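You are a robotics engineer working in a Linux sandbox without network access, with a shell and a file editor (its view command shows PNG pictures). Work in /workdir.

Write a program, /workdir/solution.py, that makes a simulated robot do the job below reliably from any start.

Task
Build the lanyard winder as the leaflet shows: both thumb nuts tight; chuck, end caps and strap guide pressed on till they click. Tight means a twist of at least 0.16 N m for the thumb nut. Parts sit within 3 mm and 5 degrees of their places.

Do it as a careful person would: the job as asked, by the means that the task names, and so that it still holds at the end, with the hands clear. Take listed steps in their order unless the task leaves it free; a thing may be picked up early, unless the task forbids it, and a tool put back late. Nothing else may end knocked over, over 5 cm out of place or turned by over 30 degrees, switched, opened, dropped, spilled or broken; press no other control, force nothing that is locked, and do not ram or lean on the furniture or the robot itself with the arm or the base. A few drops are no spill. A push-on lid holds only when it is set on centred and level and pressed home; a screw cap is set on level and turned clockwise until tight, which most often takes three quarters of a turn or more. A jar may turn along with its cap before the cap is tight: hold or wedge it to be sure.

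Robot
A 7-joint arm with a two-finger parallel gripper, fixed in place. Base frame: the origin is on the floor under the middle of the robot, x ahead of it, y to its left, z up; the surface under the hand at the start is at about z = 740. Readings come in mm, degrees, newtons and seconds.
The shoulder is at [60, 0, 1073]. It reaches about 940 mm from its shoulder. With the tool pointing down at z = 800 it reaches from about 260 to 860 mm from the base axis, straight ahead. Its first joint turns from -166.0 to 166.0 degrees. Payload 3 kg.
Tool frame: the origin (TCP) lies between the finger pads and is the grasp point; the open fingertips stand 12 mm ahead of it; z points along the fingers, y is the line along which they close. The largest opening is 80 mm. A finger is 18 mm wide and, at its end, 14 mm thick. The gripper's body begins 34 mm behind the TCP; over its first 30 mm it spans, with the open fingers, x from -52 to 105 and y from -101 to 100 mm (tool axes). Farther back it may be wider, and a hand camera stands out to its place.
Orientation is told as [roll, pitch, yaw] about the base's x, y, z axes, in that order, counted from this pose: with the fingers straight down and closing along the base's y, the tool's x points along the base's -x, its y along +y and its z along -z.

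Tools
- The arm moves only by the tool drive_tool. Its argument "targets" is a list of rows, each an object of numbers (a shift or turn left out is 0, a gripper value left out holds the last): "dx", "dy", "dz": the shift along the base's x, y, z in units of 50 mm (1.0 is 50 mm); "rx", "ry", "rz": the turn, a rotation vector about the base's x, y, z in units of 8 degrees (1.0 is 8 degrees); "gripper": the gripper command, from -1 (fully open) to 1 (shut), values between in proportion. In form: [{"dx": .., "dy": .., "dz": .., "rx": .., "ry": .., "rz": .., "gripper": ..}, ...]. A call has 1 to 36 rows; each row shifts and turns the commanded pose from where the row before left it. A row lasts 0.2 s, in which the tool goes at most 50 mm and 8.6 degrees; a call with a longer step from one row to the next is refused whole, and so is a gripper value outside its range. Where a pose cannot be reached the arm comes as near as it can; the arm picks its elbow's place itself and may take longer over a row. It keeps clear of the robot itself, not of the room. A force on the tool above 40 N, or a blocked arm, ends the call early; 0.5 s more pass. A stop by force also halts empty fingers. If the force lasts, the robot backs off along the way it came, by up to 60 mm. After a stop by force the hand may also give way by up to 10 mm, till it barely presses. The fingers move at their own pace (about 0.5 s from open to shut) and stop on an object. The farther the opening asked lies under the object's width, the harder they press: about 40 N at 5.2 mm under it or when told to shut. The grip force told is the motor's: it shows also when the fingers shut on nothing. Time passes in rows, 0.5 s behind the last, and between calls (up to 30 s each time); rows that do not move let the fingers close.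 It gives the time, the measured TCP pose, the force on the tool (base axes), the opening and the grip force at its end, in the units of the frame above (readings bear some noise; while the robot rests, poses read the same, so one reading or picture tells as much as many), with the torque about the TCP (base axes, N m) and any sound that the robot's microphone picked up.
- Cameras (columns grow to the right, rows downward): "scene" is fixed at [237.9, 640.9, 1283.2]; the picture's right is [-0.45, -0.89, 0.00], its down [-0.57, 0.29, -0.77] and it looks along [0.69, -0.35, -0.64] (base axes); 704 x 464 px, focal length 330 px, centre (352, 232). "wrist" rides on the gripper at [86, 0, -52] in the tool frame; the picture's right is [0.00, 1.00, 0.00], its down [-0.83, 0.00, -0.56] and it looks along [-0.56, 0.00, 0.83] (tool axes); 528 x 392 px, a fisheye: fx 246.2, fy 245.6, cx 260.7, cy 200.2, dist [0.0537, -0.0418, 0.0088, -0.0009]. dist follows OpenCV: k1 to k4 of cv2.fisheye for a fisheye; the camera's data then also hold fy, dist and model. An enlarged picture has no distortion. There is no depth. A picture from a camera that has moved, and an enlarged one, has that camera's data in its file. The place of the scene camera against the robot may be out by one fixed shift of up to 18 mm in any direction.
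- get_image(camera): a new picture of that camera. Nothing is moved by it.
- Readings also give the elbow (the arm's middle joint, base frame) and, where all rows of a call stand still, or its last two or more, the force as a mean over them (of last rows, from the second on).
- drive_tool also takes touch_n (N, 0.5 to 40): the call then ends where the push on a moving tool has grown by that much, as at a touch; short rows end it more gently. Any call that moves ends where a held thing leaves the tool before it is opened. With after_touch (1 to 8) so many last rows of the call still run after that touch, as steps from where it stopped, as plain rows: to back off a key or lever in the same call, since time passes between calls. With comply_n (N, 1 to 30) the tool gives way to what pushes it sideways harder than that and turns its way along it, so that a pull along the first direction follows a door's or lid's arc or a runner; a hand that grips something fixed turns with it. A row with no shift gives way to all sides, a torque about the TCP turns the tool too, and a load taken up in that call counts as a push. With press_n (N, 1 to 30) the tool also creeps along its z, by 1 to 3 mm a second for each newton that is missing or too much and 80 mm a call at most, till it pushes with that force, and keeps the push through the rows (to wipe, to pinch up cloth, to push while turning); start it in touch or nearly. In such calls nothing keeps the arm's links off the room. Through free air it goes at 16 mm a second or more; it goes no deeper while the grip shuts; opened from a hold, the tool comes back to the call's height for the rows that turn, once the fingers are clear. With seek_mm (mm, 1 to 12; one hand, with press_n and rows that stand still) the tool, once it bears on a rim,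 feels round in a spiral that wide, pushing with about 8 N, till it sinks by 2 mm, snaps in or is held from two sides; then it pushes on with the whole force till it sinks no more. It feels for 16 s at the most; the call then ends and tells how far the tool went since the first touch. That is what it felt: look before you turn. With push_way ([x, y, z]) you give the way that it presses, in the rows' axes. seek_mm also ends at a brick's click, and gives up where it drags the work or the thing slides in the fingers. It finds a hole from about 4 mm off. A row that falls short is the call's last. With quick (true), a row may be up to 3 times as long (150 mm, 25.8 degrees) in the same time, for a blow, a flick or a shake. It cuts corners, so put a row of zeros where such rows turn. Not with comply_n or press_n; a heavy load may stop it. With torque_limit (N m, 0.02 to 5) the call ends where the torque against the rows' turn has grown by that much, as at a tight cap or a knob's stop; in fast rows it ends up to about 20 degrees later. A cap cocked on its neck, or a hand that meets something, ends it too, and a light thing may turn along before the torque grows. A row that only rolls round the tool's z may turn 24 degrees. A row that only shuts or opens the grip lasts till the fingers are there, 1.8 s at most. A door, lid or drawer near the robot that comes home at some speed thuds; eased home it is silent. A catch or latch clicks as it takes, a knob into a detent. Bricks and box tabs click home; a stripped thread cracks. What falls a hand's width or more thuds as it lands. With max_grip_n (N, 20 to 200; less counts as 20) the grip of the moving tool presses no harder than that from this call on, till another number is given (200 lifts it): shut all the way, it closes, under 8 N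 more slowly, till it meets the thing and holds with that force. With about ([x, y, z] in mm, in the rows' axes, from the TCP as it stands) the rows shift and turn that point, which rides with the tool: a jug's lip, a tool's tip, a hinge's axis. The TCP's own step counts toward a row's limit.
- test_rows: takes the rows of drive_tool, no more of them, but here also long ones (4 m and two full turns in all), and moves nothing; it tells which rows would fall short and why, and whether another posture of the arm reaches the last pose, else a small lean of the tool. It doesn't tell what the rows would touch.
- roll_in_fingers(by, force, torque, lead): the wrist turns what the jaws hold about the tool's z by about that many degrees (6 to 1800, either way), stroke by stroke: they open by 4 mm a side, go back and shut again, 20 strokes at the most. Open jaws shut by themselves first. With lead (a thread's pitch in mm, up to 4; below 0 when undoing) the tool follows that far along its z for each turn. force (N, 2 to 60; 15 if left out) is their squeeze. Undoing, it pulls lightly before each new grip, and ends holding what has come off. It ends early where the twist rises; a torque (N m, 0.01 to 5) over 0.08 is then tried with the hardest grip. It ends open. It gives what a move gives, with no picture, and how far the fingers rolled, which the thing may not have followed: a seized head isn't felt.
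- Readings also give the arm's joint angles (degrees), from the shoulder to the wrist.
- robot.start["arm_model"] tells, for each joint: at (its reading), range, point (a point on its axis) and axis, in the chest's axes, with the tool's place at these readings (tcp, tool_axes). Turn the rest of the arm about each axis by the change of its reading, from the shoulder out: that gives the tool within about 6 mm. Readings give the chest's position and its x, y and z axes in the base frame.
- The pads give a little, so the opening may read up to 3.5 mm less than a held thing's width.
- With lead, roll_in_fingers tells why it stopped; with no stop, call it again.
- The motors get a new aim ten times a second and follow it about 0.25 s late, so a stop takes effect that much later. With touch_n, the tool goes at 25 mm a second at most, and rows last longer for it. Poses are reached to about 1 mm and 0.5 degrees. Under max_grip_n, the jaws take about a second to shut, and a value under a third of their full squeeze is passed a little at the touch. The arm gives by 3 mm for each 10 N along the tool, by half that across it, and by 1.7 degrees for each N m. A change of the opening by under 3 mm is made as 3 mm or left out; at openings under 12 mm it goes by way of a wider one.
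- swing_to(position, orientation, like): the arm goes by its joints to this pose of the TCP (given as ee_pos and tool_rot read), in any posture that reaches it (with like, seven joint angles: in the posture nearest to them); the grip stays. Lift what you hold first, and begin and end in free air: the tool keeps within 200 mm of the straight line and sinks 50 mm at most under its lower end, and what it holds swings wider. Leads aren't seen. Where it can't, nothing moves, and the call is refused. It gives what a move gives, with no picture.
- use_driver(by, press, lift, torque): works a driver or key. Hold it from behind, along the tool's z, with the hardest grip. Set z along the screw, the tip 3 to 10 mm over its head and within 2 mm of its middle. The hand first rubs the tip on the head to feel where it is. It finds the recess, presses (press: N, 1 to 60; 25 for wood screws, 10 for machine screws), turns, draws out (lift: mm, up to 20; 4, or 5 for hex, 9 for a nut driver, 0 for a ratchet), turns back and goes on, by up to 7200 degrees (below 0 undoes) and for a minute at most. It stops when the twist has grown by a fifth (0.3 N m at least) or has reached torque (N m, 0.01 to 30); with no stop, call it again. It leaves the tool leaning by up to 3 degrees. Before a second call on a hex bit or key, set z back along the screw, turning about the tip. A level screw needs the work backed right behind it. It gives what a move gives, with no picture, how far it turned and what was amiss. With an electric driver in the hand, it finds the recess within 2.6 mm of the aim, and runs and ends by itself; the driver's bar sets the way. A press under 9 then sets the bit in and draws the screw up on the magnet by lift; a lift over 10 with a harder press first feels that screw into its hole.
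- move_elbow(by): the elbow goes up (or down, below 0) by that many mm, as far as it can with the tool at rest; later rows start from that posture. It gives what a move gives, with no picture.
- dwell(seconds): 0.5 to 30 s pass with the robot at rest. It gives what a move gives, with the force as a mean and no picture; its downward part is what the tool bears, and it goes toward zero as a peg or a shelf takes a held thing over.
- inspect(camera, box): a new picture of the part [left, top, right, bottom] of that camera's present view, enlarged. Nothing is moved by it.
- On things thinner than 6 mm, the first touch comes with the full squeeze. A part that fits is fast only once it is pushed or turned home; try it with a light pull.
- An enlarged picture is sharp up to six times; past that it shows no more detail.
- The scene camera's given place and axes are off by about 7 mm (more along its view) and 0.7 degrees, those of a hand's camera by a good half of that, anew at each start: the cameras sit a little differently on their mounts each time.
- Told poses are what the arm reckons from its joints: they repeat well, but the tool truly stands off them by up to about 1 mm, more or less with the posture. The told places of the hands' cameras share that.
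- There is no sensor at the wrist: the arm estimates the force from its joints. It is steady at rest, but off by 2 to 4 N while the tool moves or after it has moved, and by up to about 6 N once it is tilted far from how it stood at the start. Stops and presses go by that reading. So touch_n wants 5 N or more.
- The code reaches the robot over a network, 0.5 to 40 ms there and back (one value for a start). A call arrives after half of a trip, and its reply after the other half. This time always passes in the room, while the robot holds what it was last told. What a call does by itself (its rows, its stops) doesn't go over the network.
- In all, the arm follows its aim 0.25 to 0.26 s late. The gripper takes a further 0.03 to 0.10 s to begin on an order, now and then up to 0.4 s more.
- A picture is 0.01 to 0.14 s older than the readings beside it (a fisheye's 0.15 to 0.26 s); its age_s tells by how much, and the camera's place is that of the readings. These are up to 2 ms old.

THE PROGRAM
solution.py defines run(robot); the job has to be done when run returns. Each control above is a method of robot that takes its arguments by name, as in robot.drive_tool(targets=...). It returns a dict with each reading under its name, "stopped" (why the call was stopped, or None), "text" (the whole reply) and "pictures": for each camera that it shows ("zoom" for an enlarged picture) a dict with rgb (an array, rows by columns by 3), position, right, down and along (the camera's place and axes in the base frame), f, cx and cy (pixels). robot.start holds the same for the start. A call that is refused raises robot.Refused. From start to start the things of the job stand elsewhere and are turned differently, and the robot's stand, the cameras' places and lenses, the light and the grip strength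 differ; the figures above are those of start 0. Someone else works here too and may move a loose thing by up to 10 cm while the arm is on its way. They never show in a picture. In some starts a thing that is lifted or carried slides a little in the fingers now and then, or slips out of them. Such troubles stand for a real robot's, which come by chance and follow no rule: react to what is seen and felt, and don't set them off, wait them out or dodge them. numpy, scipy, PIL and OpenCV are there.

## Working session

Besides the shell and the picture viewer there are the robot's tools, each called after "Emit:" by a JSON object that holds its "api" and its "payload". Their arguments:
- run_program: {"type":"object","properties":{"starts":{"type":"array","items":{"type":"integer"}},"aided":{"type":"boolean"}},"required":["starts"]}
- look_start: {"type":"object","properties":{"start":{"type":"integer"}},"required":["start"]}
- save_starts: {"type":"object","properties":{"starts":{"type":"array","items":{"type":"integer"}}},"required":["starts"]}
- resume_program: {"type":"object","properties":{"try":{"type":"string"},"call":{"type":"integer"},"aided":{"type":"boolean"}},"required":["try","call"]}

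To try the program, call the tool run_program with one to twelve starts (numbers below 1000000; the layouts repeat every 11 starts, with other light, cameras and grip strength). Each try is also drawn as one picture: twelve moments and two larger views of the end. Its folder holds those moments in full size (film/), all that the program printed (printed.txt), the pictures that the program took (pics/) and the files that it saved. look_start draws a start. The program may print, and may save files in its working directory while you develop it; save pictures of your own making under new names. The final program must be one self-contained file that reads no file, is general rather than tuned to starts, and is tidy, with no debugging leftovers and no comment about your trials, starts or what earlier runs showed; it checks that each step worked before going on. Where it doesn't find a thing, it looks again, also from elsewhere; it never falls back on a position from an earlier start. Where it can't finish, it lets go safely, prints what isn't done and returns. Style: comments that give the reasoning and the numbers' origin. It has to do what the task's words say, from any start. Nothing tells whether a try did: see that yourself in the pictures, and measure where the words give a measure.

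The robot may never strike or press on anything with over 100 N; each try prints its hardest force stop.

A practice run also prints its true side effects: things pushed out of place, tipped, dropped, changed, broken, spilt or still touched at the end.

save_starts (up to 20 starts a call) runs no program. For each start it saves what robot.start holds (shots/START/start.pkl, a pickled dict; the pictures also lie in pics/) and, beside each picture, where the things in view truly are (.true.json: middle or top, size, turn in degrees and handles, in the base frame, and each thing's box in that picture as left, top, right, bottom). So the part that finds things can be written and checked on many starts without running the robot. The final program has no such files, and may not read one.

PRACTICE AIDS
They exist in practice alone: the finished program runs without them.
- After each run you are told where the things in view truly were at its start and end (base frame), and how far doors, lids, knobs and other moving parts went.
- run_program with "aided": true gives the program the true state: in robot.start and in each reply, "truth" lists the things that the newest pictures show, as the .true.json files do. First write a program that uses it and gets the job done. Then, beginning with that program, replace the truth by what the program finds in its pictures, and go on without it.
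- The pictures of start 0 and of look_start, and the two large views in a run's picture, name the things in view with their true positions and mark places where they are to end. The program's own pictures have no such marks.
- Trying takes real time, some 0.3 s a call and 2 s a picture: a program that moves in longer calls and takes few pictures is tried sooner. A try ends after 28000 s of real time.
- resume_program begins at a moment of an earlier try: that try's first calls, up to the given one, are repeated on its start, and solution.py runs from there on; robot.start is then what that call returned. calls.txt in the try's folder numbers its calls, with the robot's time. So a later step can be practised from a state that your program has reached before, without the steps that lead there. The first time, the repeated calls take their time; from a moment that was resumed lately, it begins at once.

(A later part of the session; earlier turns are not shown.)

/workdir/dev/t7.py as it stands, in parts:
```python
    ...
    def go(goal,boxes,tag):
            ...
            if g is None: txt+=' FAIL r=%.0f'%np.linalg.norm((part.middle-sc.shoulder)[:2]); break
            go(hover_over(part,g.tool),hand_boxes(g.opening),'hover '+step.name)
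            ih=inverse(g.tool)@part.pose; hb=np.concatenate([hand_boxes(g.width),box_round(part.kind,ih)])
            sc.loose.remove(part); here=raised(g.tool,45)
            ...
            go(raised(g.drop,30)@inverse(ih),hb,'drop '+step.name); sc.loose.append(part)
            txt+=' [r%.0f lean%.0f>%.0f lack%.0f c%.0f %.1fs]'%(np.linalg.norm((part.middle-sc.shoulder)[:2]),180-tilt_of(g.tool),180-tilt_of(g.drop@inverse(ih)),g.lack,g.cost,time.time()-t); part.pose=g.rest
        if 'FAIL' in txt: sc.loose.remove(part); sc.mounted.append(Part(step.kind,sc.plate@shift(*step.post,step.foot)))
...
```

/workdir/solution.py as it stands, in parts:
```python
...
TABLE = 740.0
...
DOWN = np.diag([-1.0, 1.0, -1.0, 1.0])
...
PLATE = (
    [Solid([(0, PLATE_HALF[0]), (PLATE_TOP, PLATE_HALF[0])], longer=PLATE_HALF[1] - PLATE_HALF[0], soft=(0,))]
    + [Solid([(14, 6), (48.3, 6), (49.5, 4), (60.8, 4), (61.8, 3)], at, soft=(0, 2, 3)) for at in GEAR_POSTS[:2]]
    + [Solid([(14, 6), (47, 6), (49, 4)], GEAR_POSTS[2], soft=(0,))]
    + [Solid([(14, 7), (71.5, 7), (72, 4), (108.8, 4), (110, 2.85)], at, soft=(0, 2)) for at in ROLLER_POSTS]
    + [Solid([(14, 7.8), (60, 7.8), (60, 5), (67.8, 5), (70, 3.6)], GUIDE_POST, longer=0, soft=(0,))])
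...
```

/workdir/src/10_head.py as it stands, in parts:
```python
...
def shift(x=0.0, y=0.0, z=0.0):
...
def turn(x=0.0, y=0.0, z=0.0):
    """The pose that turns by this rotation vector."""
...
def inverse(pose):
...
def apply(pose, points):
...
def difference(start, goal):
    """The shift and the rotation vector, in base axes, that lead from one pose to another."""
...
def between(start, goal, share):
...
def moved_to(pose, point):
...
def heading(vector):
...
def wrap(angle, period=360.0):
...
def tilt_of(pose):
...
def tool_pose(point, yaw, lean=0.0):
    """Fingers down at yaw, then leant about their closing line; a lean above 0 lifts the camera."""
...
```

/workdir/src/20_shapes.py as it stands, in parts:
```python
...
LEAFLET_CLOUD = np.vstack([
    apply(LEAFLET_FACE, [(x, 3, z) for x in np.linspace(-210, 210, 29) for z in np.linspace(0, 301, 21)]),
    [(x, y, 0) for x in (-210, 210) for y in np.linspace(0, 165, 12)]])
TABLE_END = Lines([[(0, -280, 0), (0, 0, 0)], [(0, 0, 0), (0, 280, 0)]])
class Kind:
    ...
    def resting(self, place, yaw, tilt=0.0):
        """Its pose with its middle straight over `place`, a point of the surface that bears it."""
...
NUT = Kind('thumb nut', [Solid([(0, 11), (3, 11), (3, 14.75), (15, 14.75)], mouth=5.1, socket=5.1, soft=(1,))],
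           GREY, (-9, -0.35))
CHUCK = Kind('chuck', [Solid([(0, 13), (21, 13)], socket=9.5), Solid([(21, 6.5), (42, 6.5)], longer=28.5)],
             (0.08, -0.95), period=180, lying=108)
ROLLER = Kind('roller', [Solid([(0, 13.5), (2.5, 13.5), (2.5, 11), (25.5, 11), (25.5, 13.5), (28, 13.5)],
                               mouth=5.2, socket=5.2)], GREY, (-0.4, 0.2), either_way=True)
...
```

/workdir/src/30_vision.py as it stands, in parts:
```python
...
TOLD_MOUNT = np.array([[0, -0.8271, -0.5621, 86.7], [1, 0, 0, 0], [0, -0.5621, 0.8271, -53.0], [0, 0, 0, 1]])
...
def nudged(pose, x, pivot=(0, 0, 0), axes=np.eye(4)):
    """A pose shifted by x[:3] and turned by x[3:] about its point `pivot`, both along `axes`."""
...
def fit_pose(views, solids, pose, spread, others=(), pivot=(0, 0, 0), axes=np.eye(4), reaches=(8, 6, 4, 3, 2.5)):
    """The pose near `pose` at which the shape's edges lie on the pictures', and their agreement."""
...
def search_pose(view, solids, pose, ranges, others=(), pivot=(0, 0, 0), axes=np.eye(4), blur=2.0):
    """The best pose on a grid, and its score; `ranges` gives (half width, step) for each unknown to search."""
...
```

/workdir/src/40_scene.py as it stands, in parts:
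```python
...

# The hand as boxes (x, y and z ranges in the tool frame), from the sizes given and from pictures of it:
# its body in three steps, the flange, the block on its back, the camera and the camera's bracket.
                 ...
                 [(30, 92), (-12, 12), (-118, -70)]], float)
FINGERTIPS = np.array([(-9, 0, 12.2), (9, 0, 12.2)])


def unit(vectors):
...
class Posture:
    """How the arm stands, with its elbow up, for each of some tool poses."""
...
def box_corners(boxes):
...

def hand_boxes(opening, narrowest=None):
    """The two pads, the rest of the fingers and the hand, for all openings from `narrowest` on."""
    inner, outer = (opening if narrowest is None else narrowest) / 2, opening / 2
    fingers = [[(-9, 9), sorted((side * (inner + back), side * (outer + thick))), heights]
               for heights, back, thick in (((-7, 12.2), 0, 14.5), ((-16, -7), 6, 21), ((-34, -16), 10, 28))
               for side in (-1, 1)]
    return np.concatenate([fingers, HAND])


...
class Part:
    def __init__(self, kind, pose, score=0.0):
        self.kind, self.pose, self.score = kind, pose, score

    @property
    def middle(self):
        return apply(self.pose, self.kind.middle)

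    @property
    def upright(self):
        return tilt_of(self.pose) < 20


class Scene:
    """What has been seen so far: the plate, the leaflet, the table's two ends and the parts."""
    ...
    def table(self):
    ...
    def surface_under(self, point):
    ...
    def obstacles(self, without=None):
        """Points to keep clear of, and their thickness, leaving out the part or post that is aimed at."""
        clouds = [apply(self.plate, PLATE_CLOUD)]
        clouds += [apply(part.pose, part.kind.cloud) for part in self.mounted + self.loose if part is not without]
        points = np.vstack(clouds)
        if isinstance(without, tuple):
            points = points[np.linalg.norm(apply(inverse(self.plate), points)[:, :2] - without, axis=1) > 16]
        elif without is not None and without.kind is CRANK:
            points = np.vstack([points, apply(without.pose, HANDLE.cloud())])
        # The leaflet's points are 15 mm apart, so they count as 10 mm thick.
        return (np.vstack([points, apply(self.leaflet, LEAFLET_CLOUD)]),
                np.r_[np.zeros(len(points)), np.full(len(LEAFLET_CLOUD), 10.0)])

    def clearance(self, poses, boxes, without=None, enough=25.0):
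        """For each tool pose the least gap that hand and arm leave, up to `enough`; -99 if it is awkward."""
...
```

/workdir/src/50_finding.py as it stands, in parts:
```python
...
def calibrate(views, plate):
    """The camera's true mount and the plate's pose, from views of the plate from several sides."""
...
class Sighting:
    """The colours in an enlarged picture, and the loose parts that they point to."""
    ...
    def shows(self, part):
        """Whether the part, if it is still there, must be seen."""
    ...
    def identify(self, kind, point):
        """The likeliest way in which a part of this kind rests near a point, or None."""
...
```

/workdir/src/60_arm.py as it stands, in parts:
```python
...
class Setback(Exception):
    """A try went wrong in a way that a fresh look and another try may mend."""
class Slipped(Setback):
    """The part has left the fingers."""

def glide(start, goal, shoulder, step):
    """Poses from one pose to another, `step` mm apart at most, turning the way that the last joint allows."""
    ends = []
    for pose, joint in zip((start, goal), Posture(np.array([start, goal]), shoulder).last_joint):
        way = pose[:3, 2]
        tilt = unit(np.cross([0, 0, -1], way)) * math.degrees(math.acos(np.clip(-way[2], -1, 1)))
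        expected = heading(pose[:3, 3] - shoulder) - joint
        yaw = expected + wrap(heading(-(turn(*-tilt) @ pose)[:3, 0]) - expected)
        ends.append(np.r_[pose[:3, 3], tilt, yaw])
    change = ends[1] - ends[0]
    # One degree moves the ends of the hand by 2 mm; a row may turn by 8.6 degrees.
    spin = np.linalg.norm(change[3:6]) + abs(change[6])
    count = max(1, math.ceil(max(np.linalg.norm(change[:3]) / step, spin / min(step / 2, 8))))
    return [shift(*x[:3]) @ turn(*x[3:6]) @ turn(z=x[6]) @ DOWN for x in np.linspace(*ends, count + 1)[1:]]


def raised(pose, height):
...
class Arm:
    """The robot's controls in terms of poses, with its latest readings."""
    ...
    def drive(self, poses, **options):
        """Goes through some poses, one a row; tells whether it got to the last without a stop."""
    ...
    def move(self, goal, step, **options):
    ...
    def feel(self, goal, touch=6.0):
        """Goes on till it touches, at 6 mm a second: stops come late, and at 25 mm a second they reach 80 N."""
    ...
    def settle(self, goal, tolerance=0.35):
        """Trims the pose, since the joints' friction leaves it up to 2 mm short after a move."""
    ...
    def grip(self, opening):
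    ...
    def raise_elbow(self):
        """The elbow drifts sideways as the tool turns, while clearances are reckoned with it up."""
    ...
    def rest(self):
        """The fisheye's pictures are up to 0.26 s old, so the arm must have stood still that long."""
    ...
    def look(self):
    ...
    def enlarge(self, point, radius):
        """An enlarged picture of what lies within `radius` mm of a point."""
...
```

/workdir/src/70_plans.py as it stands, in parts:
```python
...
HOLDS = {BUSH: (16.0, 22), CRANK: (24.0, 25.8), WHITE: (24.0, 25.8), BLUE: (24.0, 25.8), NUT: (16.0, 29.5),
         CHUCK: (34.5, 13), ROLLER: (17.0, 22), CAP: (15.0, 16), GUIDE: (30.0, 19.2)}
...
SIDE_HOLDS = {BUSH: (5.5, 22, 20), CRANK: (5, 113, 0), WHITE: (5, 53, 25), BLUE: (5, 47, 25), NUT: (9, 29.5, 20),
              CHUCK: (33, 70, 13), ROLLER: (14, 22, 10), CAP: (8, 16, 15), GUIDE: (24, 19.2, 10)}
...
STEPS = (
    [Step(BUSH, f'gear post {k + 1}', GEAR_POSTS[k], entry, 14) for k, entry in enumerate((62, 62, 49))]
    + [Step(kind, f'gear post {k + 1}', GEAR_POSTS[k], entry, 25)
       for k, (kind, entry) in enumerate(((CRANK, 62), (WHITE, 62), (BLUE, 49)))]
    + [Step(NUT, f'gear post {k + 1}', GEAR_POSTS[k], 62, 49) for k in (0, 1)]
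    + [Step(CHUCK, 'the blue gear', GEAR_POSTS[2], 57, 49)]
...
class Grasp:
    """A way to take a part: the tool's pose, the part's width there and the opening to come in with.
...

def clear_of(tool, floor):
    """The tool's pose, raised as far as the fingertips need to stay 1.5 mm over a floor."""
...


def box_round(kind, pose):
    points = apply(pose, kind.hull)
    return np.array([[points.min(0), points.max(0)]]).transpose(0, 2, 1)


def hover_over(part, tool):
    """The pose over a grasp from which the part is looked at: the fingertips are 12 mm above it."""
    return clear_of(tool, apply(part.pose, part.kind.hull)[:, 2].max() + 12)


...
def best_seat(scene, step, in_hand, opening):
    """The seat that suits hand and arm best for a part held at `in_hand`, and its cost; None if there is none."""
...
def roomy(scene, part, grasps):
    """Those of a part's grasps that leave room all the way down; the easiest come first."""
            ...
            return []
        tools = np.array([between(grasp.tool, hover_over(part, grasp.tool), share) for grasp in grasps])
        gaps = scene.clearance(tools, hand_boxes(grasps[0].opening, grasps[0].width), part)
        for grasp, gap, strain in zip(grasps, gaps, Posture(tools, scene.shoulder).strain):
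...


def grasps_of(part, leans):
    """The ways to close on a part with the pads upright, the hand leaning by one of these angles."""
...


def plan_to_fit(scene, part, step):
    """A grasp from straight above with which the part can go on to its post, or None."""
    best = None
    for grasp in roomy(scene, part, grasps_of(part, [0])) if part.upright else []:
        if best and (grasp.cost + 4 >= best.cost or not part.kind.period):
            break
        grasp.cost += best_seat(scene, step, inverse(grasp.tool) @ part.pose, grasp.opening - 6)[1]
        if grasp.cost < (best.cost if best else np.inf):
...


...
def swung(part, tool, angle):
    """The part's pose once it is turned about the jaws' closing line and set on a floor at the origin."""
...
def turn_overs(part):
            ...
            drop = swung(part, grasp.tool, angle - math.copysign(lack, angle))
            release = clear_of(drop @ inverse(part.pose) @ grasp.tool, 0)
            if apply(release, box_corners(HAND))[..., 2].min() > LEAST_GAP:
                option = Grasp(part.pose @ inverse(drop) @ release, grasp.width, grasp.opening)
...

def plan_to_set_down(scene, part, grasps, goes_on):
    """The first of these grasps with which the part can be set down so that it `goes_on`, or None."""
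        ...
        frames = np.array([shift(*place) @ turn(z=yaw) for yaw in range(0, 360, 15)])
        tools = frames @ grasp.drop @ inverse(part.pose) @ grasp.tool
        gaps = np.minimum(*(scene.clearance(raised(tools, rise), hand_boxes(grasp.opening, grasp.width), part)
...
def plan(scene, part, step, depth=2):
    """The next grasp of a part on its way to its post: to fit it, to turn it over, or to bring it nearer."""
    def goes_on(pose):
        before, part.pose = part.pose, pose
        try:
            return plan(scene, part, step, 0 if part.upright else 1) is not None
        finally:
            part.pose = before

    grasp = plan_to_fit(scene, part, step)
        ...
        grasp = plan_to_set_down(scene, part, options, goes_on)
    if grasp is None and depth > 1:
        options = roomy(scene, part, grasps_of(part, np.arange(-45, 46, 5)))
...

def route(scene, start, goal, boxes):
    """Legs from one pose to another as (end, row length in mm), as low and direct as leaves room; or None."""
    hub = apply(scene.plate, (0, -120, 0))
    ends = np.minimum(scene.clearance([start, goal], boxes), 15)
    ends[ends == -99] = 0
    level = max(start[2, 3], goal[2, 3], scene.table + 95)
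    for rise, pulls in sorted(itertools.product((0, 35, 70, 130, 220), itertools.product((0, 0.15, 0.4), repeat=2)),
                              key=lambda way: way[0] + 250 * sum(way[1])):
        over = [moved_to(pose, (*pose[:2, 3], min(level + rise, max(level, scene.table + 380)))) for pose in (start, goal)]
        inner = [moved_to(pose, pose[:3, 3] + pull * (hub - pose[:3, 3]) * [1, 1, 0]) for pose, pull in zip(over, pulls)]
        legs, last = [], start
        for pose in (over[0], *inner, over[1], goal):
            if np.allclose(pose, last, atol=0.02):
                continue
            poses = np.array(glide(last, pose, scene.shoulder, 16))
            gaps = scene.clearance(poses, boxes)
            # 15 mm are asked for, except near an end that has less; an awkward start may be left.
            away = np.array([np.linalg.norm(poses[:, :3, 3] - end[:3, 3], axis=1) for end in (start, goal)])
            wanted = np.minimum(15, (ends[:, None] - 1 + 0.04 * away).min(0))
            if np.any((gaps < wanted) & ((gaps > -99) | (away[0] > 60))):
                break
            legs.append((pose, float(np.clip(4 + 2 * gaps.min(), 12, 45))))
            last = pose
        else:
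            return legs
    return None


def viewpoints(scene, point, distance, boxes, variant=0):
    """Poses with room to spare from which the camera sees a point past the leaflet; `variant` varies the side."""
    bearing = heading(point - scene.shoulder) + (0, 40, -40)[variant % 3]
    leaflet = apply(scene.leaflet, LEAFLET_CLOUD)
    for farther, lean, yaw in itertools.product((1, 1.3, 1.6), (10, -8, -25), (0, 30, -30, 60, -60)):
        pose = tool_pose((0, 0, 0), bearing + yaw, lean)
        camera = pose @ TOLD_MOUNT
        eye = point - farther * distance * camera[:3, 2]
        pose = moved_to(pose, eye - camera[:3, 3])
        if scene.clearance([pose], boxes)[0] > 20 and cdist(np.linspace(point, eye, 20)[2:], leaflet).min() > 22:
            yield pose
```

View /workdir/v/a.png

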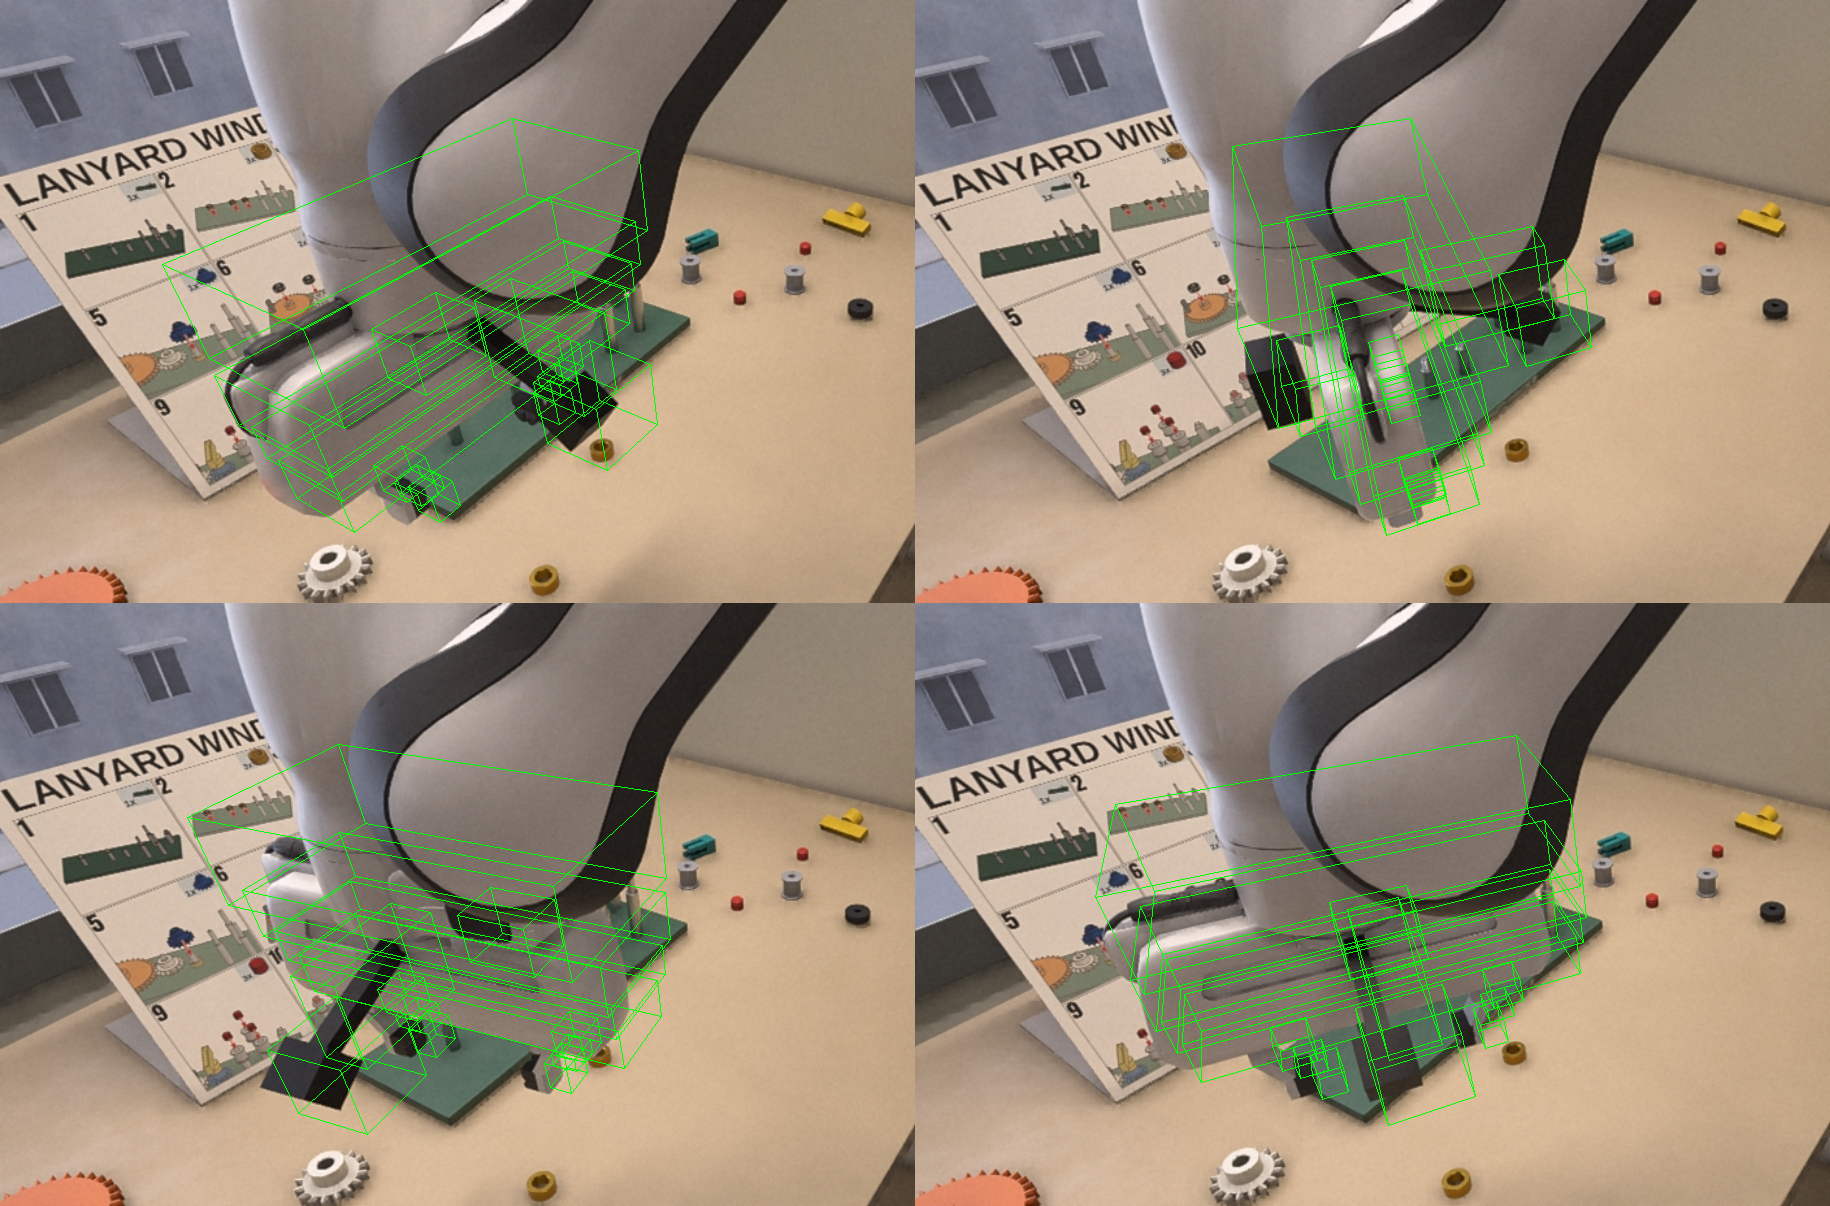

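```bash
cd /workdir && python3 - <<'E'
s=open('src/40_scene.py').read()
old=s[s.index("# The hand as boxes"):s.index("FINGERTIPS =")]
s=s.replace(old,'''# The hand as boxes (x, y and z ranges in the tool frame), from the sizes given and from pictures of it: its
# body in three steps, the flange and the plug beside it, the block on its back, the camera and its bracket.
HAND = np.array([[(-21, 21), (-101, 101), (-60, -34)], [(-27, 27), (-103, 103), (-80, -60)],
                 [(-33, 33), (-104, 104), (-104, -80)], [(-46, 46), (-46, 46), (-160, -98)],
                 [(-24, 24), (40, 116), (-140, -70)], [(-52, -20), (-19, 19), (-78, -44)],
                 [(72, 110), (-18, 18), (-88, -48)], [(30, 92), (-8, 8), (-118, -70)]], float)
''')
s=s.replace("FINGERTIPS = np.array([(-9, 0, 12.2), (9, 0, 12.2)])\n","")
s=s.replace("""are 15 mm apart, so they count as 10 mm thick.""","""are 10 mm apart and 3 mm behind its face, and count as 5.5 mm thick.""").replace("np.full(len(LEAFLET_CLOUD), 10.0)","np.full(len(LEAFLET_CLOUD), 5.5)")
open('src/40_scene.py','w').write(s)
s=open('src/20_shapes.py').read()
s=s.replace("for x in np.linspace(-210, 210, 29) for z in np.linspace(0, 301, 21)","for x in np.linspace(-208, 208, 43) for z in np.linspace(0, 300, 31)")
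s=s.replace("[(x, y, 0) for x in (-210, 210) for y in np.linspace(0, 165, 12)]","[(x, y, -1) for x in (-208, 208) for y in np.linspace(5, 165, 17)]")
open('src/20_shapes.py','w').write(s)

s=open('src/70_plans.py').read()
old=s[s.index("def clear_of("):s.index("def box_round")]
s=s.replace(old,'''def clear_of(tool, floor, opening):
    """The tool's pose, raised as far as the fingertips need to stay 1.5 mm over a floor."""
    lowest = tool[2, 3] + tool[2, 2] * 12.2 - abs(tool[2, 0]) * 9 - abs(tool[2, 1]) * (opening / 2 + 14.5)
    return raised(tool, max(0.0, floor + 1.5 - lowest))


''')
s=s.replace('''def hover_over(part, tool):
    """The pose over a grasp from which the part is looked at: the fingertips are 12 mm above it."""
    return clear_of(tool, apply(part.pose, part.kind.hull)[:, 2].max() + 12)
''','''def hover_over(part, grasp):
    """The pose over a grasp from which the part is looked at: the fingertips are 12 mm above it."""
    return clear_of(grasp.tool, part.top + 12, grasp.opening)
''')
s=s.replace("between(grasp.tool, hover_over(part, grasp.tool), share) for grasp in grasps])","moved_to(grasp.tool, grasp.tool[:3, 3] * (1 - share) + hover_over(part, grasp)[:3, 3] * share)\n                          for grasp in grasps])")
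s=s.replace("gaps = scene.clearance(tools, hand_boxes(grasps[0].opening, grasps[0].width), part)","""gaps, sizes = np.zeros(len(grasps)), np.array([(grasp.opening, grasp.width) for grasp in grasps])
        for size in np.unique(sizes, axis=0):
            alike = np.all(sizes == size, 1)
            gaps[alike] = scene.clearance(tools[alike], hand_boxes(*size), part)""")
old=s[s.index("def grasps_of("):s.index("def plan_to_fit")]
s=s.replace(old,'''def grasps_of(part, leans, rolls=(0,), play=14, pitch=10, end_on=False):
    """The ways to close on a part: leaning and rolled by these angles, with this play between the jaws.

    Round parts are tried every `pitch` degrees. A lying part is taken across, or also `end_on`.
    """
    kind, grasps = part.kind, []
    yaws = np.arange(0, 360, pitch if kind.teeth or not kind.period else kind.period) + heading(part.pose[:, 0])
    if part.upright:
        holds = [(*HOLDS[kind], yaws + 90 * (kind is CHUCK))]
    elif tilt_of(part.pose) > 160:
        holds = [(*SIDE_HOLDS[kind][:2], yaws)]
    else:
        yaws = heading(part.pose[:, 2]) + np.array([0, 180])
        holds = [(*SIDE_HOLDS[kind][:2], yaws)]
        holds += [(kind.height / 2, np.ptp(apply(part.pose, kind.hull) @ unit(part.pose[:3, 2] * [1, 1, 0])), yaws + 90)] * end_on
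    floor = part.bottom + 10 * (part.upright and bool(kind.teeth))
    for height, width, yaws in holds:
        # The roller's jaws have to pass its upper flange.
        opening = min(width + play + 5 * (kind is ROLLER), 80)
        for yaw, lean, roll in itertools.product(yaws, leans, rolls) if width < 75 else ():
            # On an upright part the middle of the fingertips stays at the same height for any lean.
            sink = 12.2 * (1 - math.cos(math.radians(lean))) * part.upright
            tool = tool_pose(apply(part.pose, (0, 0, height - sink)), yaw, lean) @ turn(x=roll)
            grasps.append(Grasp(clear_of(tool, floor, opening), width, opening))
    return grasps


''')
s=s.replace('''    """A grasp from straight above with which the part can go on to its post, or None."""
    best = None
    for grasp in roomy(scene, part, grasps_of(part, [0])) if part.upright else []:
        if best and (grasp.cost + 4 >= best.cost or not part.kind.period):
            break''','''    """A grasp from above with which the part can go on to its post, or None. A nut needs the hand on its axis."""
    best = None
    leans = [0] if part.kind is NUT else [0, -5, 5, -10, 10]
    for grasp in roomy(scene, part, grasps_of(part, leans))[:40] if part.upright else []:
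        if best and (grasp.cost + 4 >= best.cost or not part.kind.period):
            break''')
s=s.replace("release = clear_of(drop @ inverse(part.pose) @ grasp.tool, 0)","release = clear_of(drop @ inverse(part.pose) @ grasp.tool, 0, 0)")
s=s.replace("apply(release, box_corners(HAND))","apply(release, HAND_CORNERS)")
old=s[s.index("    if grasp is None and depth > 1:"):s.index("def route(")]
s=s.replace(old,'''    # In a tight spot the jaws come in narrower and may be rolled a little; the part then rolls with them.
    for fineness in ({}, {'rolls': (0, -6, 6) if part.upright else (0,), 'play': 9, 'pitch': 6}):
        if grasp is None and depth > 1:
            options = roomy(scene, part, grasps_of(part, np.arange(-45, 46, 5), end_on=True, **fineness))[:8]
            for option in options:
                option.drop = option.rest = swung(part, option.tool, 0)
            grasp = plan_to_set_down(scene, part, options, goes_on)
    return grasp


''')
s=s.replace("tools = frames @ grasp.drop @ inverse(part.pose) @ grasp.tool","tools = frames @ grasp.drop @ inverse(gripped(part, grasp.tool))")
s=s.replace('''def hover_over(''','''def gripped(part, tool):
    """A part's pose in the tool's frame once the jaws have shut and so have centred and squared it."""
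    pose = inverse(tool) @ part.pose
    if part.upright or tilt_of(part.pose) > 160:
        pose = nudged(pose, (0, 0, 0, *np.degrees(np.cross(pose[:3, 2], unit(pose[:3, 2] * [1, 0, 1])))), part.kind.middle)
    return shift(y=-apply(pose, part.kind.middle)[1]) @ pose


def hover_over(''')
s=s.replace("inverse(grasp.tool) @ part.pose, grasp.opening - 6","gripped(part, grasp.tool), grasp.opening - 6")
open('src/70_plans.py','w').write(s)
s=open('src/40_scene.py').read()
s=s.replace('''def hand_boxes(''','''HAND_CORNERS = box_corners(HAND)


def hand_boxes(''')
s=s.replace('''        self.kind, self.pose, self.score = kind, pose, score

    @property
    def middle(self):
        return apply(self.pose, self.kind.middle)

    @property
    def upright(self):
        return tilt_of(self.pose) < 20
''','''        self.kind, self.score = kind, score
        self.put(pose)

    def put(self, pose):
        self.pose, self.middle, self.upright = pose, apply(pose, self.kind.middle), tilt_of(pose) < 20
        heights = apply(pose, self.kind.hull)[:, 2]
        self.bottom, self.top = heights.min(), heights.max()
''')
open('src/40_scene.py','w').write(s)
s=open('src/70_plans.py').read()
s=s.replace('''        before, part.pose = part.pose, pose
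        try:
            return plan(scene, part, step, 0 if part.upright else 1) is not None
        finally:
            part.pose = before
''','''        before = part.pose
        part.put(pose)
        further = plan(scene, part, step, 0 if part.upright else 1)
        part.put(before)
        return further is not None
''')
open('src/70_plans.py','w').write(s)
E
sed -i 's/hover_over(part,g.tool)/hover_over(part,g)/; s/part.pose=g.rest/part.put(g.rest)/; s/ih=inverse(g.tool)@part.pose/ih=gripped(part,g.tool)/' dev/t7.py
(python3 dev/t7.py 11 12 13 14 15 > /tmp/a.txt 2>&1 &  python3 dev/t7.py 16 17 18 19 20 21 >/tmp/b.txt 2>&1; wait); cat /tmp/a.txt /tmp/b.txt
```

```text
11: thumb nut [r365 lean10>10 lack0 c9 0.5s]; thumb nut [r397 lean10>10 lack0 c8 0.5s]; <NOROUTE hover chuck on the blue gear><NOROUTE drop chuck on the blue gear>chuck [r839 lean25>25 lack0 c25 1.5s] [r630 lean27>68 lack13 c29 0.1s]; strap guide [r792 lean21>59 lack10 c12 0.1s];  7s
12: crank wheel [r846 lean20>20 lack0 c12 0.3s]; thumb nut [r416 lean5>5 lack0 c8 0.5s]; chuck [r375 lean10>10 lack0 c10 0.2s] [r559 lean27>68 lack13 c22 0.2s]; strap guide [r706 lean21>59 lack10 c10 0.1s];  6s
13: brass bush [r858 lean25>25 lack0 c16 0.4s]; <NOROUTE hover thumb nut on gear post 1><NOROUTE seat thumb nut on gear post 1>thumb nut [r479 lean5>5 lack0 c7 0.6s]; chuck [r707 lean0>0 lack0 c1 0.3s] [r558 lean27>68 lack13 c23 0.1s]; strap guide [r774 lean21>59 lack10 c12 0.1s];  6s
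14: crank wheel FAIL r=891; thumb nut [r478 lean5>5 lack0 c7 0.5s]; chuck [r845 lean20>20 lack0 c12 0.3s] [r564 lean27>68 lack13 c29 0.1s]; strap guide [r735 lean0>0 lack0 c2 0.2s] [r560 lean21>59 lack10 c11 0.1s];  6s
15: crank wheel FAIL r=870; thumb nut [r441 lean5>5 lack0 c7 0.5s]; chuck [r505 lean0>0 lack0 c6 0.3s] [r492 lean27>68 lack13 c28 0.1s]; strap guide [r735 lean0>0 lack0 c1 0.2s] [r558 lean45>35 lack10 c22 0.1s];  6s
16: <NOROUTE view>crank wheel [r878 lean45>45 lack0 c31 0.3s]; blue gear [r835 lean15>15 lack0 c9 1.2s]; <NOROUTE hover chuck on the blue gear>chuck [r408 lean27>68 lack13 c30 0.9s]; strap guide [r696 lean45>35 lack10 c26 0.1s];  8s
17: thumb nut [r440 lean5>5 lack0 c7 0.5s]; chuck [r662 lean27>68 lack13 c32 0.1s]; <NOROUTE hover end cap on roller post 3><NOROUTE drop end cap on roller post 3>end cap [r796 lean20>20 lack0 c27 1.0s]; strap guide [r678 lean5>5 lack0 c2 0.2s] [r569 lean45>35 lack10 c22 0.1s];  7s
18: thumb nut [r442 lean5>5 lack0 c7 0.5s]; chuck [r653 lean27>68 lack13 c22 0.3s]; end cap [r698 lean0>0 lack0 c24 3.8s]; strap guide [r684 lean5>5 lack0 c6 0.2s] [r560 lean21>59 lack10 c11 0.2s];  10s
19: crank wheel FAIL r=869; white gear [r829 lean15>15 lack0 c9 0.4s]; thumb nut [r463 lean5>5 lack0 c7 0.5s]; thumb nut [r445 lean5>5 lack0 c7 0.5s]; chuck [r756 lean27>68 lack13 c32 0.4s]; strap guide [r567 lean45>35 lack10 c24 0.1s];  7s
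20: brass bush [r833 lean15>15 lack0 c9 0.4s]; white gear [r869 lean40>40 lack0 c23 0.4s]; <NOROUTE hover chuck on the blue gear><NOROUTE drop chuck on the blue gear>chuck [r684 lean0>0 lack0 c2 1.0s] [r569 lean30>65 lack13 c36 0.2s]; roller [r841 lean20>20 lack0 c12 0.3s]; strap guide [r650 lean45>35 lack10 c22 0.1s];  7s
21: <NOROUTE view>blue gear [r885 lean40>40 lack0 c27 1.2s]; thumb nut [r412 lean5>5 lack0 c8 0.5s]; thumb nut [r455 lean5>5 lack0 c7 0.5s]; chuck [r736 lean30>65 lack13 c39 0.5s]; strap guide [r633 lean21>59 lack10 c14 0.1s];  8s
```

```bash
cd /workdir && python3 - <<'E'
s=open('src/70_plans.py').read()
old=s[s.index("def route("):s.index("def viewpoints(")]
s=s.replace(old,'''def route(scene, start, goal, boxes):
    """Legs from one pose to another as (end, row length in mm), as low and direct as leaves room; or None."""
    hub = apply(scene.plate, (0, -60, 0))
    ends = np.minimum(scene.clearance([start, goal], boxes), 15)
    ends[ends == -99] = 0
    level = max(start[2, 3], goal[2, 3], scene.table + 95)
    tried = {}

    def pace(first, last):
        """The row length for a leg, or 0: 15 mm of room are asked for, except near an end that has less."""
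        key = np.round([first, last], 2).tobytes()
        if key not in tried:
            poses = np.array(glide(first, last, scene.shoulder, 16))
            gaps = scene.clearance(poses, boxes)
            away = np.array([np.linalg.norm(poses[:, :3, 3] - end[:3, 3], axis=1) for end in (start, goal)])
            wanted = np.minimum(15, (ends[:, None] - 1.5 + 0.03 * np.maximum(away - 50, 0)).min(0))
            # An awkward posture at the start must not keep the arm from leaving it.
            blocked = np.any((gaps < wanted) & ((gaps > -99) | (away[0] > 60)))
            tried[key] = 0 if blocked else float(np.clip(4 + 2 * gaps.min(), 12, 45))
        return tried[key]

    def drawn_in(pose, share):
        """A pose drawn toward the table's middle by a share of the way, and righted twice as fast."""
        tilt, yaw = tilt_and_yaw(pose, scene.shoulder)
        point = pose[:3, 3] + share * (hub - pose[:3, 3]) * [1, 1, 0]
        return shift(*point) @ turn(*tilt * max(0, 1 - 2 * share)) @ turn(z=yaw) @ DOWN

    ways = itertools.product((0, 35, 70, 130, 220), itertools.product((0, 0.15, 0.5), repeat=2))
    for rise, shares in sorted(ways, key=lambda way: way[0] + 200 * sum(way[1])):
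        height = min(level + rise, max(level, scene.table + 380))
        over = [moved_to(pose, (*pose[:2, 3], height)) for pose in (start, goal)]
        stops = [start]
        for pose in (over[0], *map(drawn_in, over, shares), over[1], goal):
            if not np.allclose(pose, stops[-1], atol=0.01):
                stops.append(pose)
        if all(pace(*leg) for leg in zip(stops, stops[1:])):
            return [(last, pace(first, last)) for first, last in zip(stops, stops[1:])]
    return None


''')
open('src/70_plans.py','w').write(s)
s=open('src/60_arm.py').read()
old=s[s.index("def glide("):s.index("    change = ends[1]")]
s=s.replace(old,'''def tilt_and_yaw(pose, shoulder):
    """A tool pose as a tilt (a rotation vector) after a yaw, the yaw counted as the last joint has to turn."""
    way = pose[:3, 2]
    tilt = unit(np.cross([0, 0, -1], way)) * math.degrees(math.acos(np.clip(-way[2], -1, 1)))
    expected = heading(pose[:3, 3] - shoulder) - Posture(pose[None], shoulder).last_joint[0]
    return tilt, expected + wrap(heading(-(turn(*-tilt) @ pose)[:3, 0]) - expected)


def glide(start, goal, shoulder, step):
    """Poses from one pose to another, `step` mm apart at most, turning the way that the last joint allows."""
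    ends = [np.hstack([pose[:3, 3], *tilt_and_yaw(pose, shoulder)]) for pose in (start, goal)]
''')
open('src/60_arm.py','w').write(s)
E
cat > src/80_job.py <<'E'
# ---------------------------------------------------------------- the job


class Job:
    """Looks, fetches and fits, and checks each step before the next."""

    def __init__(self, robot):
        self.arm = Arm(robot)
        self.scene = Scene(self.arm.shoulder)
        self.held = None  # The part in the fingers, with its pose in the tool's frame.
        self.width = 0.0

    # ------------------------------------------------ getting about

    def boxes(self):
        boxes = hand_boxes(self.arm.opening)
        return np.concatenate([boxes, box_round(self.held.kind, self.held.pose)]) if self.held else boxes

    def check_hold(self):
        """The pads give by up to 3.5 mm; jaws that have shut further have lost the part."""
        if self.held and self.arm.opening < self.width - 4.5:
            part, self.held = self.held, None
            place = self.scene.surface_under(apply(self.arm.pose @ part.pose, part.kind.middle))
            self.scene.loose.append(Part(part.kind, part.kind.resting(place, 0)))
            raise Slipped(f'the {part.kind.name} left the fingers')

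    def travel(self, goal):
        """Goes to a pose in free air by a way that has been checked for room."""
        legs = route(self.scene, self.arm.pose, goal, self.boxes())
        if legs is None:
            raise Setback('there is no clear way')
        for end, step in legs:
            if end[2, 3] < self.arm.height - 20:
                self.arm.raise_elbow()
            arrived = self.arm.move(end, step)
            self.check_hold()
            if not arrived or np.linalg.norm(difference(self.arm.pose, end)[0]) > 12:
                raise Setback(f'the arm was held up ({self.arm.reply["stopped"]})')

    def lift(self, height):
        """Straight up, and gently at first, since the hand may be close to things."""
        start = self.arm.pose
        self.arm.drive([raised(start, rise) for rise in (2, 5, *np.arange(10, height, 10), height) if rise <= height])
        self.check_hold()

    # ------------------------------------------------ looking

    def survey(self):
        """Finds the plate, the leaflet, the table's ends and the parts, and calibrates the camera."""
        arm, scene = self.arm, self.scene
        self.find_plate()
        # The leaflet, 270 mm high, stands behind the plate; this pose is 350 mm up and in front of both.
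        back = scene.plate @ turn(z=180 * (scene.plate[:2, 1] @ (scene.plate[:2, 3] - arm.shoulder[:2]) < 0))
        arm.move(tool_pose(apply(back, (0, -150, 350)), heading(back[:, 1])), 40)
        arm.rest()
        wide, whole = arm.look(), arm.enlarge(apply(back, (0, 0, 30)), 240)
        self.fit_plate(whole)
        scene.leaflet = search_pose(wide, [LEAFLET_RULES], back @ shift(y=190),
                                    [(200, 7), (110, 5), None, None, None, (20, 2)], axes=back, blur=1.5)[0]
        scene.ends = [self.find_end(wide, back @ turn(z=side) @ shift(x=600), 250, 15) for side in (0, 180)]
        # Views from both sides and from above tell the camera's true mount from the plate's place.
        views = [whole]
        for x, yaw, lean in ((-40, 40, 0), (100, 40, 0), (60, 0, 28), (100, -40, 0), (-40, -40, 0)):
            point = apply(scene.plate, (x, 0, 50))
            pose = aimed_at(point, 290, heading(back[:, 1]) + yaw, lean)
            if scene.clearance([pose], self.boxes())[0] > 20:
                self.travel(pose)
                arm.rest()
                views.append(arm.enlarge(point, 90))
        arm.mount, scene.plate, agreement = calibrate(views, scene.plate)
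        if agreement < 0.55:
            raise Setback('the pictures of the plate do not agree')
        scene.leaflet = search_pose(whole, [LEAFLET_RULES], scene.leaflet,
                                    [(12, 1), (12, 1), None, None, None, (2.5, 0.25)], axes=back, blur=1)[0]
        for side in (0, 1):
            frame = back @ shift(y=-20) @ turn(z=180 * side)
            self.travel(aimed_at(apply(frame, (270, 0, 0)), 480, heading(back[:, 1]), 14))
            arm.rest()
            scene.ends[side] = self.find_end(arm.look(), scene.ends[side], 40, 3)
            for x in (130, 430):
                self.take_in(arm.enlarge(apply(frame, (x, 0, 0)), 250))

    def find_plate(self):
        """Looks for the plate from high up, straight ahead and then to either side."""
        arm = self.arm
        arm.grip(80)
        arm.move(moved_to(arm.pose, (*arm.pose[:2, 3], TABLE + 380)), 30)
        for yaw in (0, -45, 45):
            arm.move(turn(z=yaw) @ tool_pose((380, 0, TABLE + 380), 0), 40)
            arm.rest()
            self.scene.plate, share = find_plate(arm.look(), TABLE)
            if share > 0.6:
                return
        raise Setback('the plate is not in sight')

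    def fit_plate(self, view):
        """The plate's pose, and which end is which, from a picture of all of it."""
        trials = [search_pose(view, PLATE, self.scene.plate @ turn(z=yaw), [(24, 3), (24, 3), None, None, None, (6, 1)])
                  for yaw in (0, 180)]
        fits = [fit_pose([view], PLATE, trial[0], (10, 10, 6, 0, 0, 2)) for trial in trials]
        self.scene.plate = max(fits, key=lambda fit: fit[1])[0]

    @staticmethod
    def find_end(view, guess, slack, swing):
        return search_pose(view, [TABLE_END], guess, [(slack, 2.5), None, None, None, None, (swing, 0.5)],
                           axes=guess, blur=0.8)[0]

    def take_in(self, view):
        """Brings the list of loose parts up to date with a picture; gives those that it shows."""
        sighting = Sighting(view, self.scene, self.held)
        found = sighting.parts()
        unseen = [part for part in self.scene.loose if not sighting.shows(part)]
        for part in found[:]:
            # A part cut by the picture's rim or half hidden is known better from before.
            for twin in [old for old in unseen if np.linalg.norm(old.middle - part.middle) < 8 + old.kind.radius]:
                if twin.score > part.score and not sighting.shows(part):
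                    found.remove(part)
                    break
                unseen.remove(twin)
        self.scene.loose = unseen + found
        return found

    def look_at(self, point, radius=130, variant=0):
        """Goes to look at what lies round a point; gives the parts seen."""
        for pose in viewpoints(self.scene, point, 2.2 * radius, self.boxes(), variant):
            if route(self.scene, self.arm.pose, pose, self.boxes()) is not None:
                self.travel(pose)
                self.arm.rest()
                return self.take_in(self.arm.enlarge(point, radius))
        return []

    def find(self, kind, passed_over):
        """A loose part of this kind, just seen: where one was last seen, near there, or anywhere on the table."""
        scene = self.scene

        def known():
            parts = [part for part in scene.loose if part.kind is kind
                     and all(np.linalg.norm(part.middle - point) > 8 for point in passed_over)]
            return sorted(parts, key=lambda part: (part.score < 0.95, np.linalg.norm(part.middle - self.arm.pose[:3, 3])))

        last = [part.middle for part in known()][:1]
        sweep = [(point, 190, variant) for point in last for variant in (1, 2)]
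        sweep += [(apply(scene.plate, (x, y, 0)), 200, variant) for variant in (0, 1)
                  for y, way in ((-170, 1), (110, -1)) for x in (-450, -225, 0, 225, 450)[::way]]
        for spot in [None] + sweep:
            if spot:
                self.look_at(*spot)
            for variant in range(4):
                if not known():
                    break
                aim = known()[0]
                seen = self.look_at(aim.middle, variant=variant)
                if aim in scene.loose:
                    scene.loose.remove(aim)
                near = [part for part in known() if part in seen and np.linalg.norm(part.middle - aim.middle) < 70]
                if near:
                    return min(near, key=lambda part: np.linalg.norm(part.middle - aim.middle))
        return None

    # ------------------------------------------------ fetching

    def pick(self, part, grasp):
        """Takes a part, after a last close look from just above it."""
        arm, scene, kind = self.arm, self.scene, part.kind
        arm.grip(grasp.opening)
        self.travel(hover_over(part, grasp))
        arm.rest()
        view = arm.enlarge(part.middle, np.hypot(kind.radius, kind.height / 2) + 16)
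        seen = Sighting(view, scene).identify(kind, part.middle)
        if seen is None or np.linalg.norm(seen.middle - part.middle) > 6 or abs(tilt_of(seen.pose) - tilt_of(part.pose)) > 20:
            part.put(seen.pose if seen else part.pose)
            raise Setback(f'the {kind.name} is not as it was seen')
        # The grasp follows the part; it turns with it only where the jaws meet flat faces.
        swing = 0.0
        if not part.upright and tilt_of(part.pose) < 160:
            swing = wrap(heading(seen.pose[:, 2]) - heading(part.pose[:, 2]), 360 / (1 + kind.either_way))
        elif kind.period and not kind.teeth:
            swing = wrap(heading(seen.pose[:, 0]) - heading(part.pose[:, 0]), kind.period)
        change = shift(*seen.middle) @ turn(z=swing) @ shift(*-part.middle)
        part.put(seen.pose if kind.teeth and part.upright or abs(swing) > 8 else change @ part.pose)
        if abs(swing) > 8:
            raise Setback(f'the {kind.name} is turned otherwise than was seen')
        tool = change @ grasp.tool
        if not (arm.move(raised(tool, hover_over(part, grasp)[2, 3] - tool[2, 3] - 4), 4, touch_n=10)
                and arm.move(raised(tool, 5), 5, touch_n=10) and arm.settle(raised(tool, 5))):
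            raise Setback(f'the hand met something on its way to the {kind.name}')
        if not arm.feel(tool):
            arm.move(raised(arm.pose, 1), 1)
        arm.grip(0)
        if not -4.5 < arm.opening - grasp.width < 2:
            arm.grip(grasp.opening)
            raise Setback(f'the jaws did not close on the {kind.name}')
        scene.loose.remove(part)
        self.held, self.width = Part(kind, gripped(part, arm.pose)), grasp.width
        self.lift(hover_over(part, grasp)[2, 3] - tool[2, 3] + 10)

    def see_held(self, view):
        """Fits the held part's pose anew, since it may have slid or swung between the pads."""
        kind, pose = self.held.kind, view.tool @ self.held.pose
        solids = kind.solids
        pivot = apply(inverse(self.held.pose), (0, 0, 0))
        spins = 6 * bool(kind.teeth)
        stayed = fit_pose([view], solids, pose, (0.4, 0.3, 0.25, 0.3, 0.7, 0.3 + spins), (), pivot, view.tool)
        guess = search_pose(view, solids, pose, [(8, 1), None, (8, 1), None, (15, 3), None], (), pivot, view.tool, 3)[0]
        moved = fit_pose([view], solids, guess, (2, 0.3, 2, 0.3, 4, 0.3 + spins), (), pivot, view.tool)
        pose, agreement = moved if moved[1] > stayed[1] + 0.04 else stayed
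        self.held.put(inverse(view.tool) @ pose)
        return agreement

    def put_down(self, drop, rest, opening):
        """Sets the held part on the table, by feel, and lets go."""
        arm, scene, kind = self.arm, self.scene, self.held.kind
        self.travel(raised(drop, 30) @ inverse(self.held.pose))
        arm.rest()
        self.see_held(arm.enlarge(apply(arm.pose, self.held.middle), kind.radius + kind.height / 2 + 10))
        tool = clear_of(drop @ inverse(self.held.pose), scene.table - 1, self.width)
        arm.move(raised(tool, 6), 5, touch_n=10) and arm.feel(raised(tool, -1.5), 5)
        self.check_hold()
        self.held = None
        arm.grip(opening)
        scene.loose.append(Part(kind, rest, 1.0))
        self.lift(max(scene.loose[-1].top + 28 - arm.height, 20))

    def fetch(self, step):
        """Ends holding an upright part of the step's kind so that it can go on to its post."""
        passed_over = []
        for _ in range(8):
            part = self.find(step.kind, passed_over)
            if part is None:
                raise Setback(f'no {step.kind.name} can be found or reached')
            grasp = plan(self.scene, part, step)
            if grasp is None:
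                passed_over.append(part.middle)
                continue
            self.pick(part, grasp)
            if grasp.drop is None:
                return
            self.put_down(grasp.drop, grasp.rest, grasp.opening)
        raise Setback(f'the {step.kind.name} would not come to hand')

    # ------------------------------------------------ fitting

    def line_up(self, step):
        """Brings the held part to just over its post, from one picture of both; gives the tool's pose when home."""
        arm, scene, kind = self.arm, self.scene, step.kind
        rise = step.entry - step.foot
        seat = best_seat(scene, step, self.held.pose, self.width + 8)[0]
        if seat is None:
            raise Setback(f'the {kind.name} is held so that it cannot go on')
        self.travel(raised(seat, rise + 12) @ inverse(self.held.pose))
        arm.rest()
        top = apply(seat, (0, 0, rise))
        view = arm.enlarge(top + [0, 0, 8], kind.radius + 45)
        in_hand = self.see_held(view)
        others = [(kind.solids, view.tool @ self.held.pose)] + [(part.kind.solids, part.pose) for part in scene.mounted]
        plate, on_table = fit_pose([view], PLATE, scene.plate, (1.5, 1.5, 0.7, 0, 0, 0.15), others, (*step.post, 40),
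                                   reaches=(14, 10, 7, 5, 3, 2.5))
        if in_hand < 0.35 or on_table < 0.35:
            raise Setback(f'the {kind.name} and its post are not seen as expected')
        seat = plate @ inverse(scene.plate) @ seat
        tool = seat @ inverse(self.held.pose)
        if not (arm.move(raised(tool, rise + 3), 3, touch_n=8) and arm.settle(raised(tool, rise + 3), 0.3)):
            raise Setback(f'the {kind.name} met something over its post')
        return seat, tool

    def fit(self, step):
        arm, scene, kind = self.arm, self.scene, step.kind
        seat, tool = self.line_up(step)
        arm.feel(raised(tool, -1.5), 7)
        self.check_hold()
        short = arm.height - tool[2, 3]
        self.held = None
        arm.grip(self.width + 8 + 5 * (kind is ROLLER))
        self.lift(max(step.entry, step.foot + kind.height) + 28 + scene.table - arm.height)
        scene.mounted.append(Part(kind, seat))


def run(robot):
    job = Job(robot)
    job.survey()
    for step in STEPS:
        job.fetch(step)
        job.fit(step)
E
python3 - <<'E'
s=open('/workdir/src/70_plans.py').read()
s=s.replace('''def viewpoints(''','''def aimed_at(point, distance, yaw, lean):
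    """The tool's pose at which the camera looks at a point from this far."""
    pose = tool_pose((0, 0, 0), yaw, lean)
    return moved_to(pose, point - apply(pose @ TOLD_MOUNT, (0, 0, distance)))


def viewpoints(''')
old=s[s.index("        pose = tool_pose((0, 0, 0), bearing + yaw, lean)"):s.index("        if scene.clearance([pose], boxes)[0] > 20 and")]
s=s.replace(old,'''        pose = aimed_at(point, farther * distance, bearing + yaw, lean)
        eye = (pose @ TOLD_MOUNT)[:3, 3]
''')
open('/workdir/src/70_plans.py','w').write(s)
E
(python3 dev/t7.py 11 12 13 14 15 > /tmp/a.txt 2>&1 &  python3 dev/t7.py 16 17 18 19 20 21 >/tmp/b.txt 2>&1; wait); cat /tmp/a.txt /tmp/b.txt | grep -o '^[0-9]*:\|<NO[^>]*>\|[a-z ]*FAIL\|Error.*\| [0-9]*s$' | tr '\n' ' '
```

```text
11: <NOROUTE hover chuck on the blue gear> <NOROUTE drop chuck on the blue gear>  7s 12:  6s 13: <NOROUTE seat thumb nut on gear post 1>  6s 14:  crank wheel FAIL  6s 15:  crank wheel FAIL  6s 16: <NOROUTE view> <NOROUTE hover chuck on the blue gear>  7s 17: <NOROUTE hover end cap on roller post 3> <NOROUTE drop end cap on roller post 3>  7s 18:  10s 19:  crank wheel FAIL  6s 20: <NOROUTE hover chuck on the blue gear>  6s 21: <NOROUTE view>  7s 
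```

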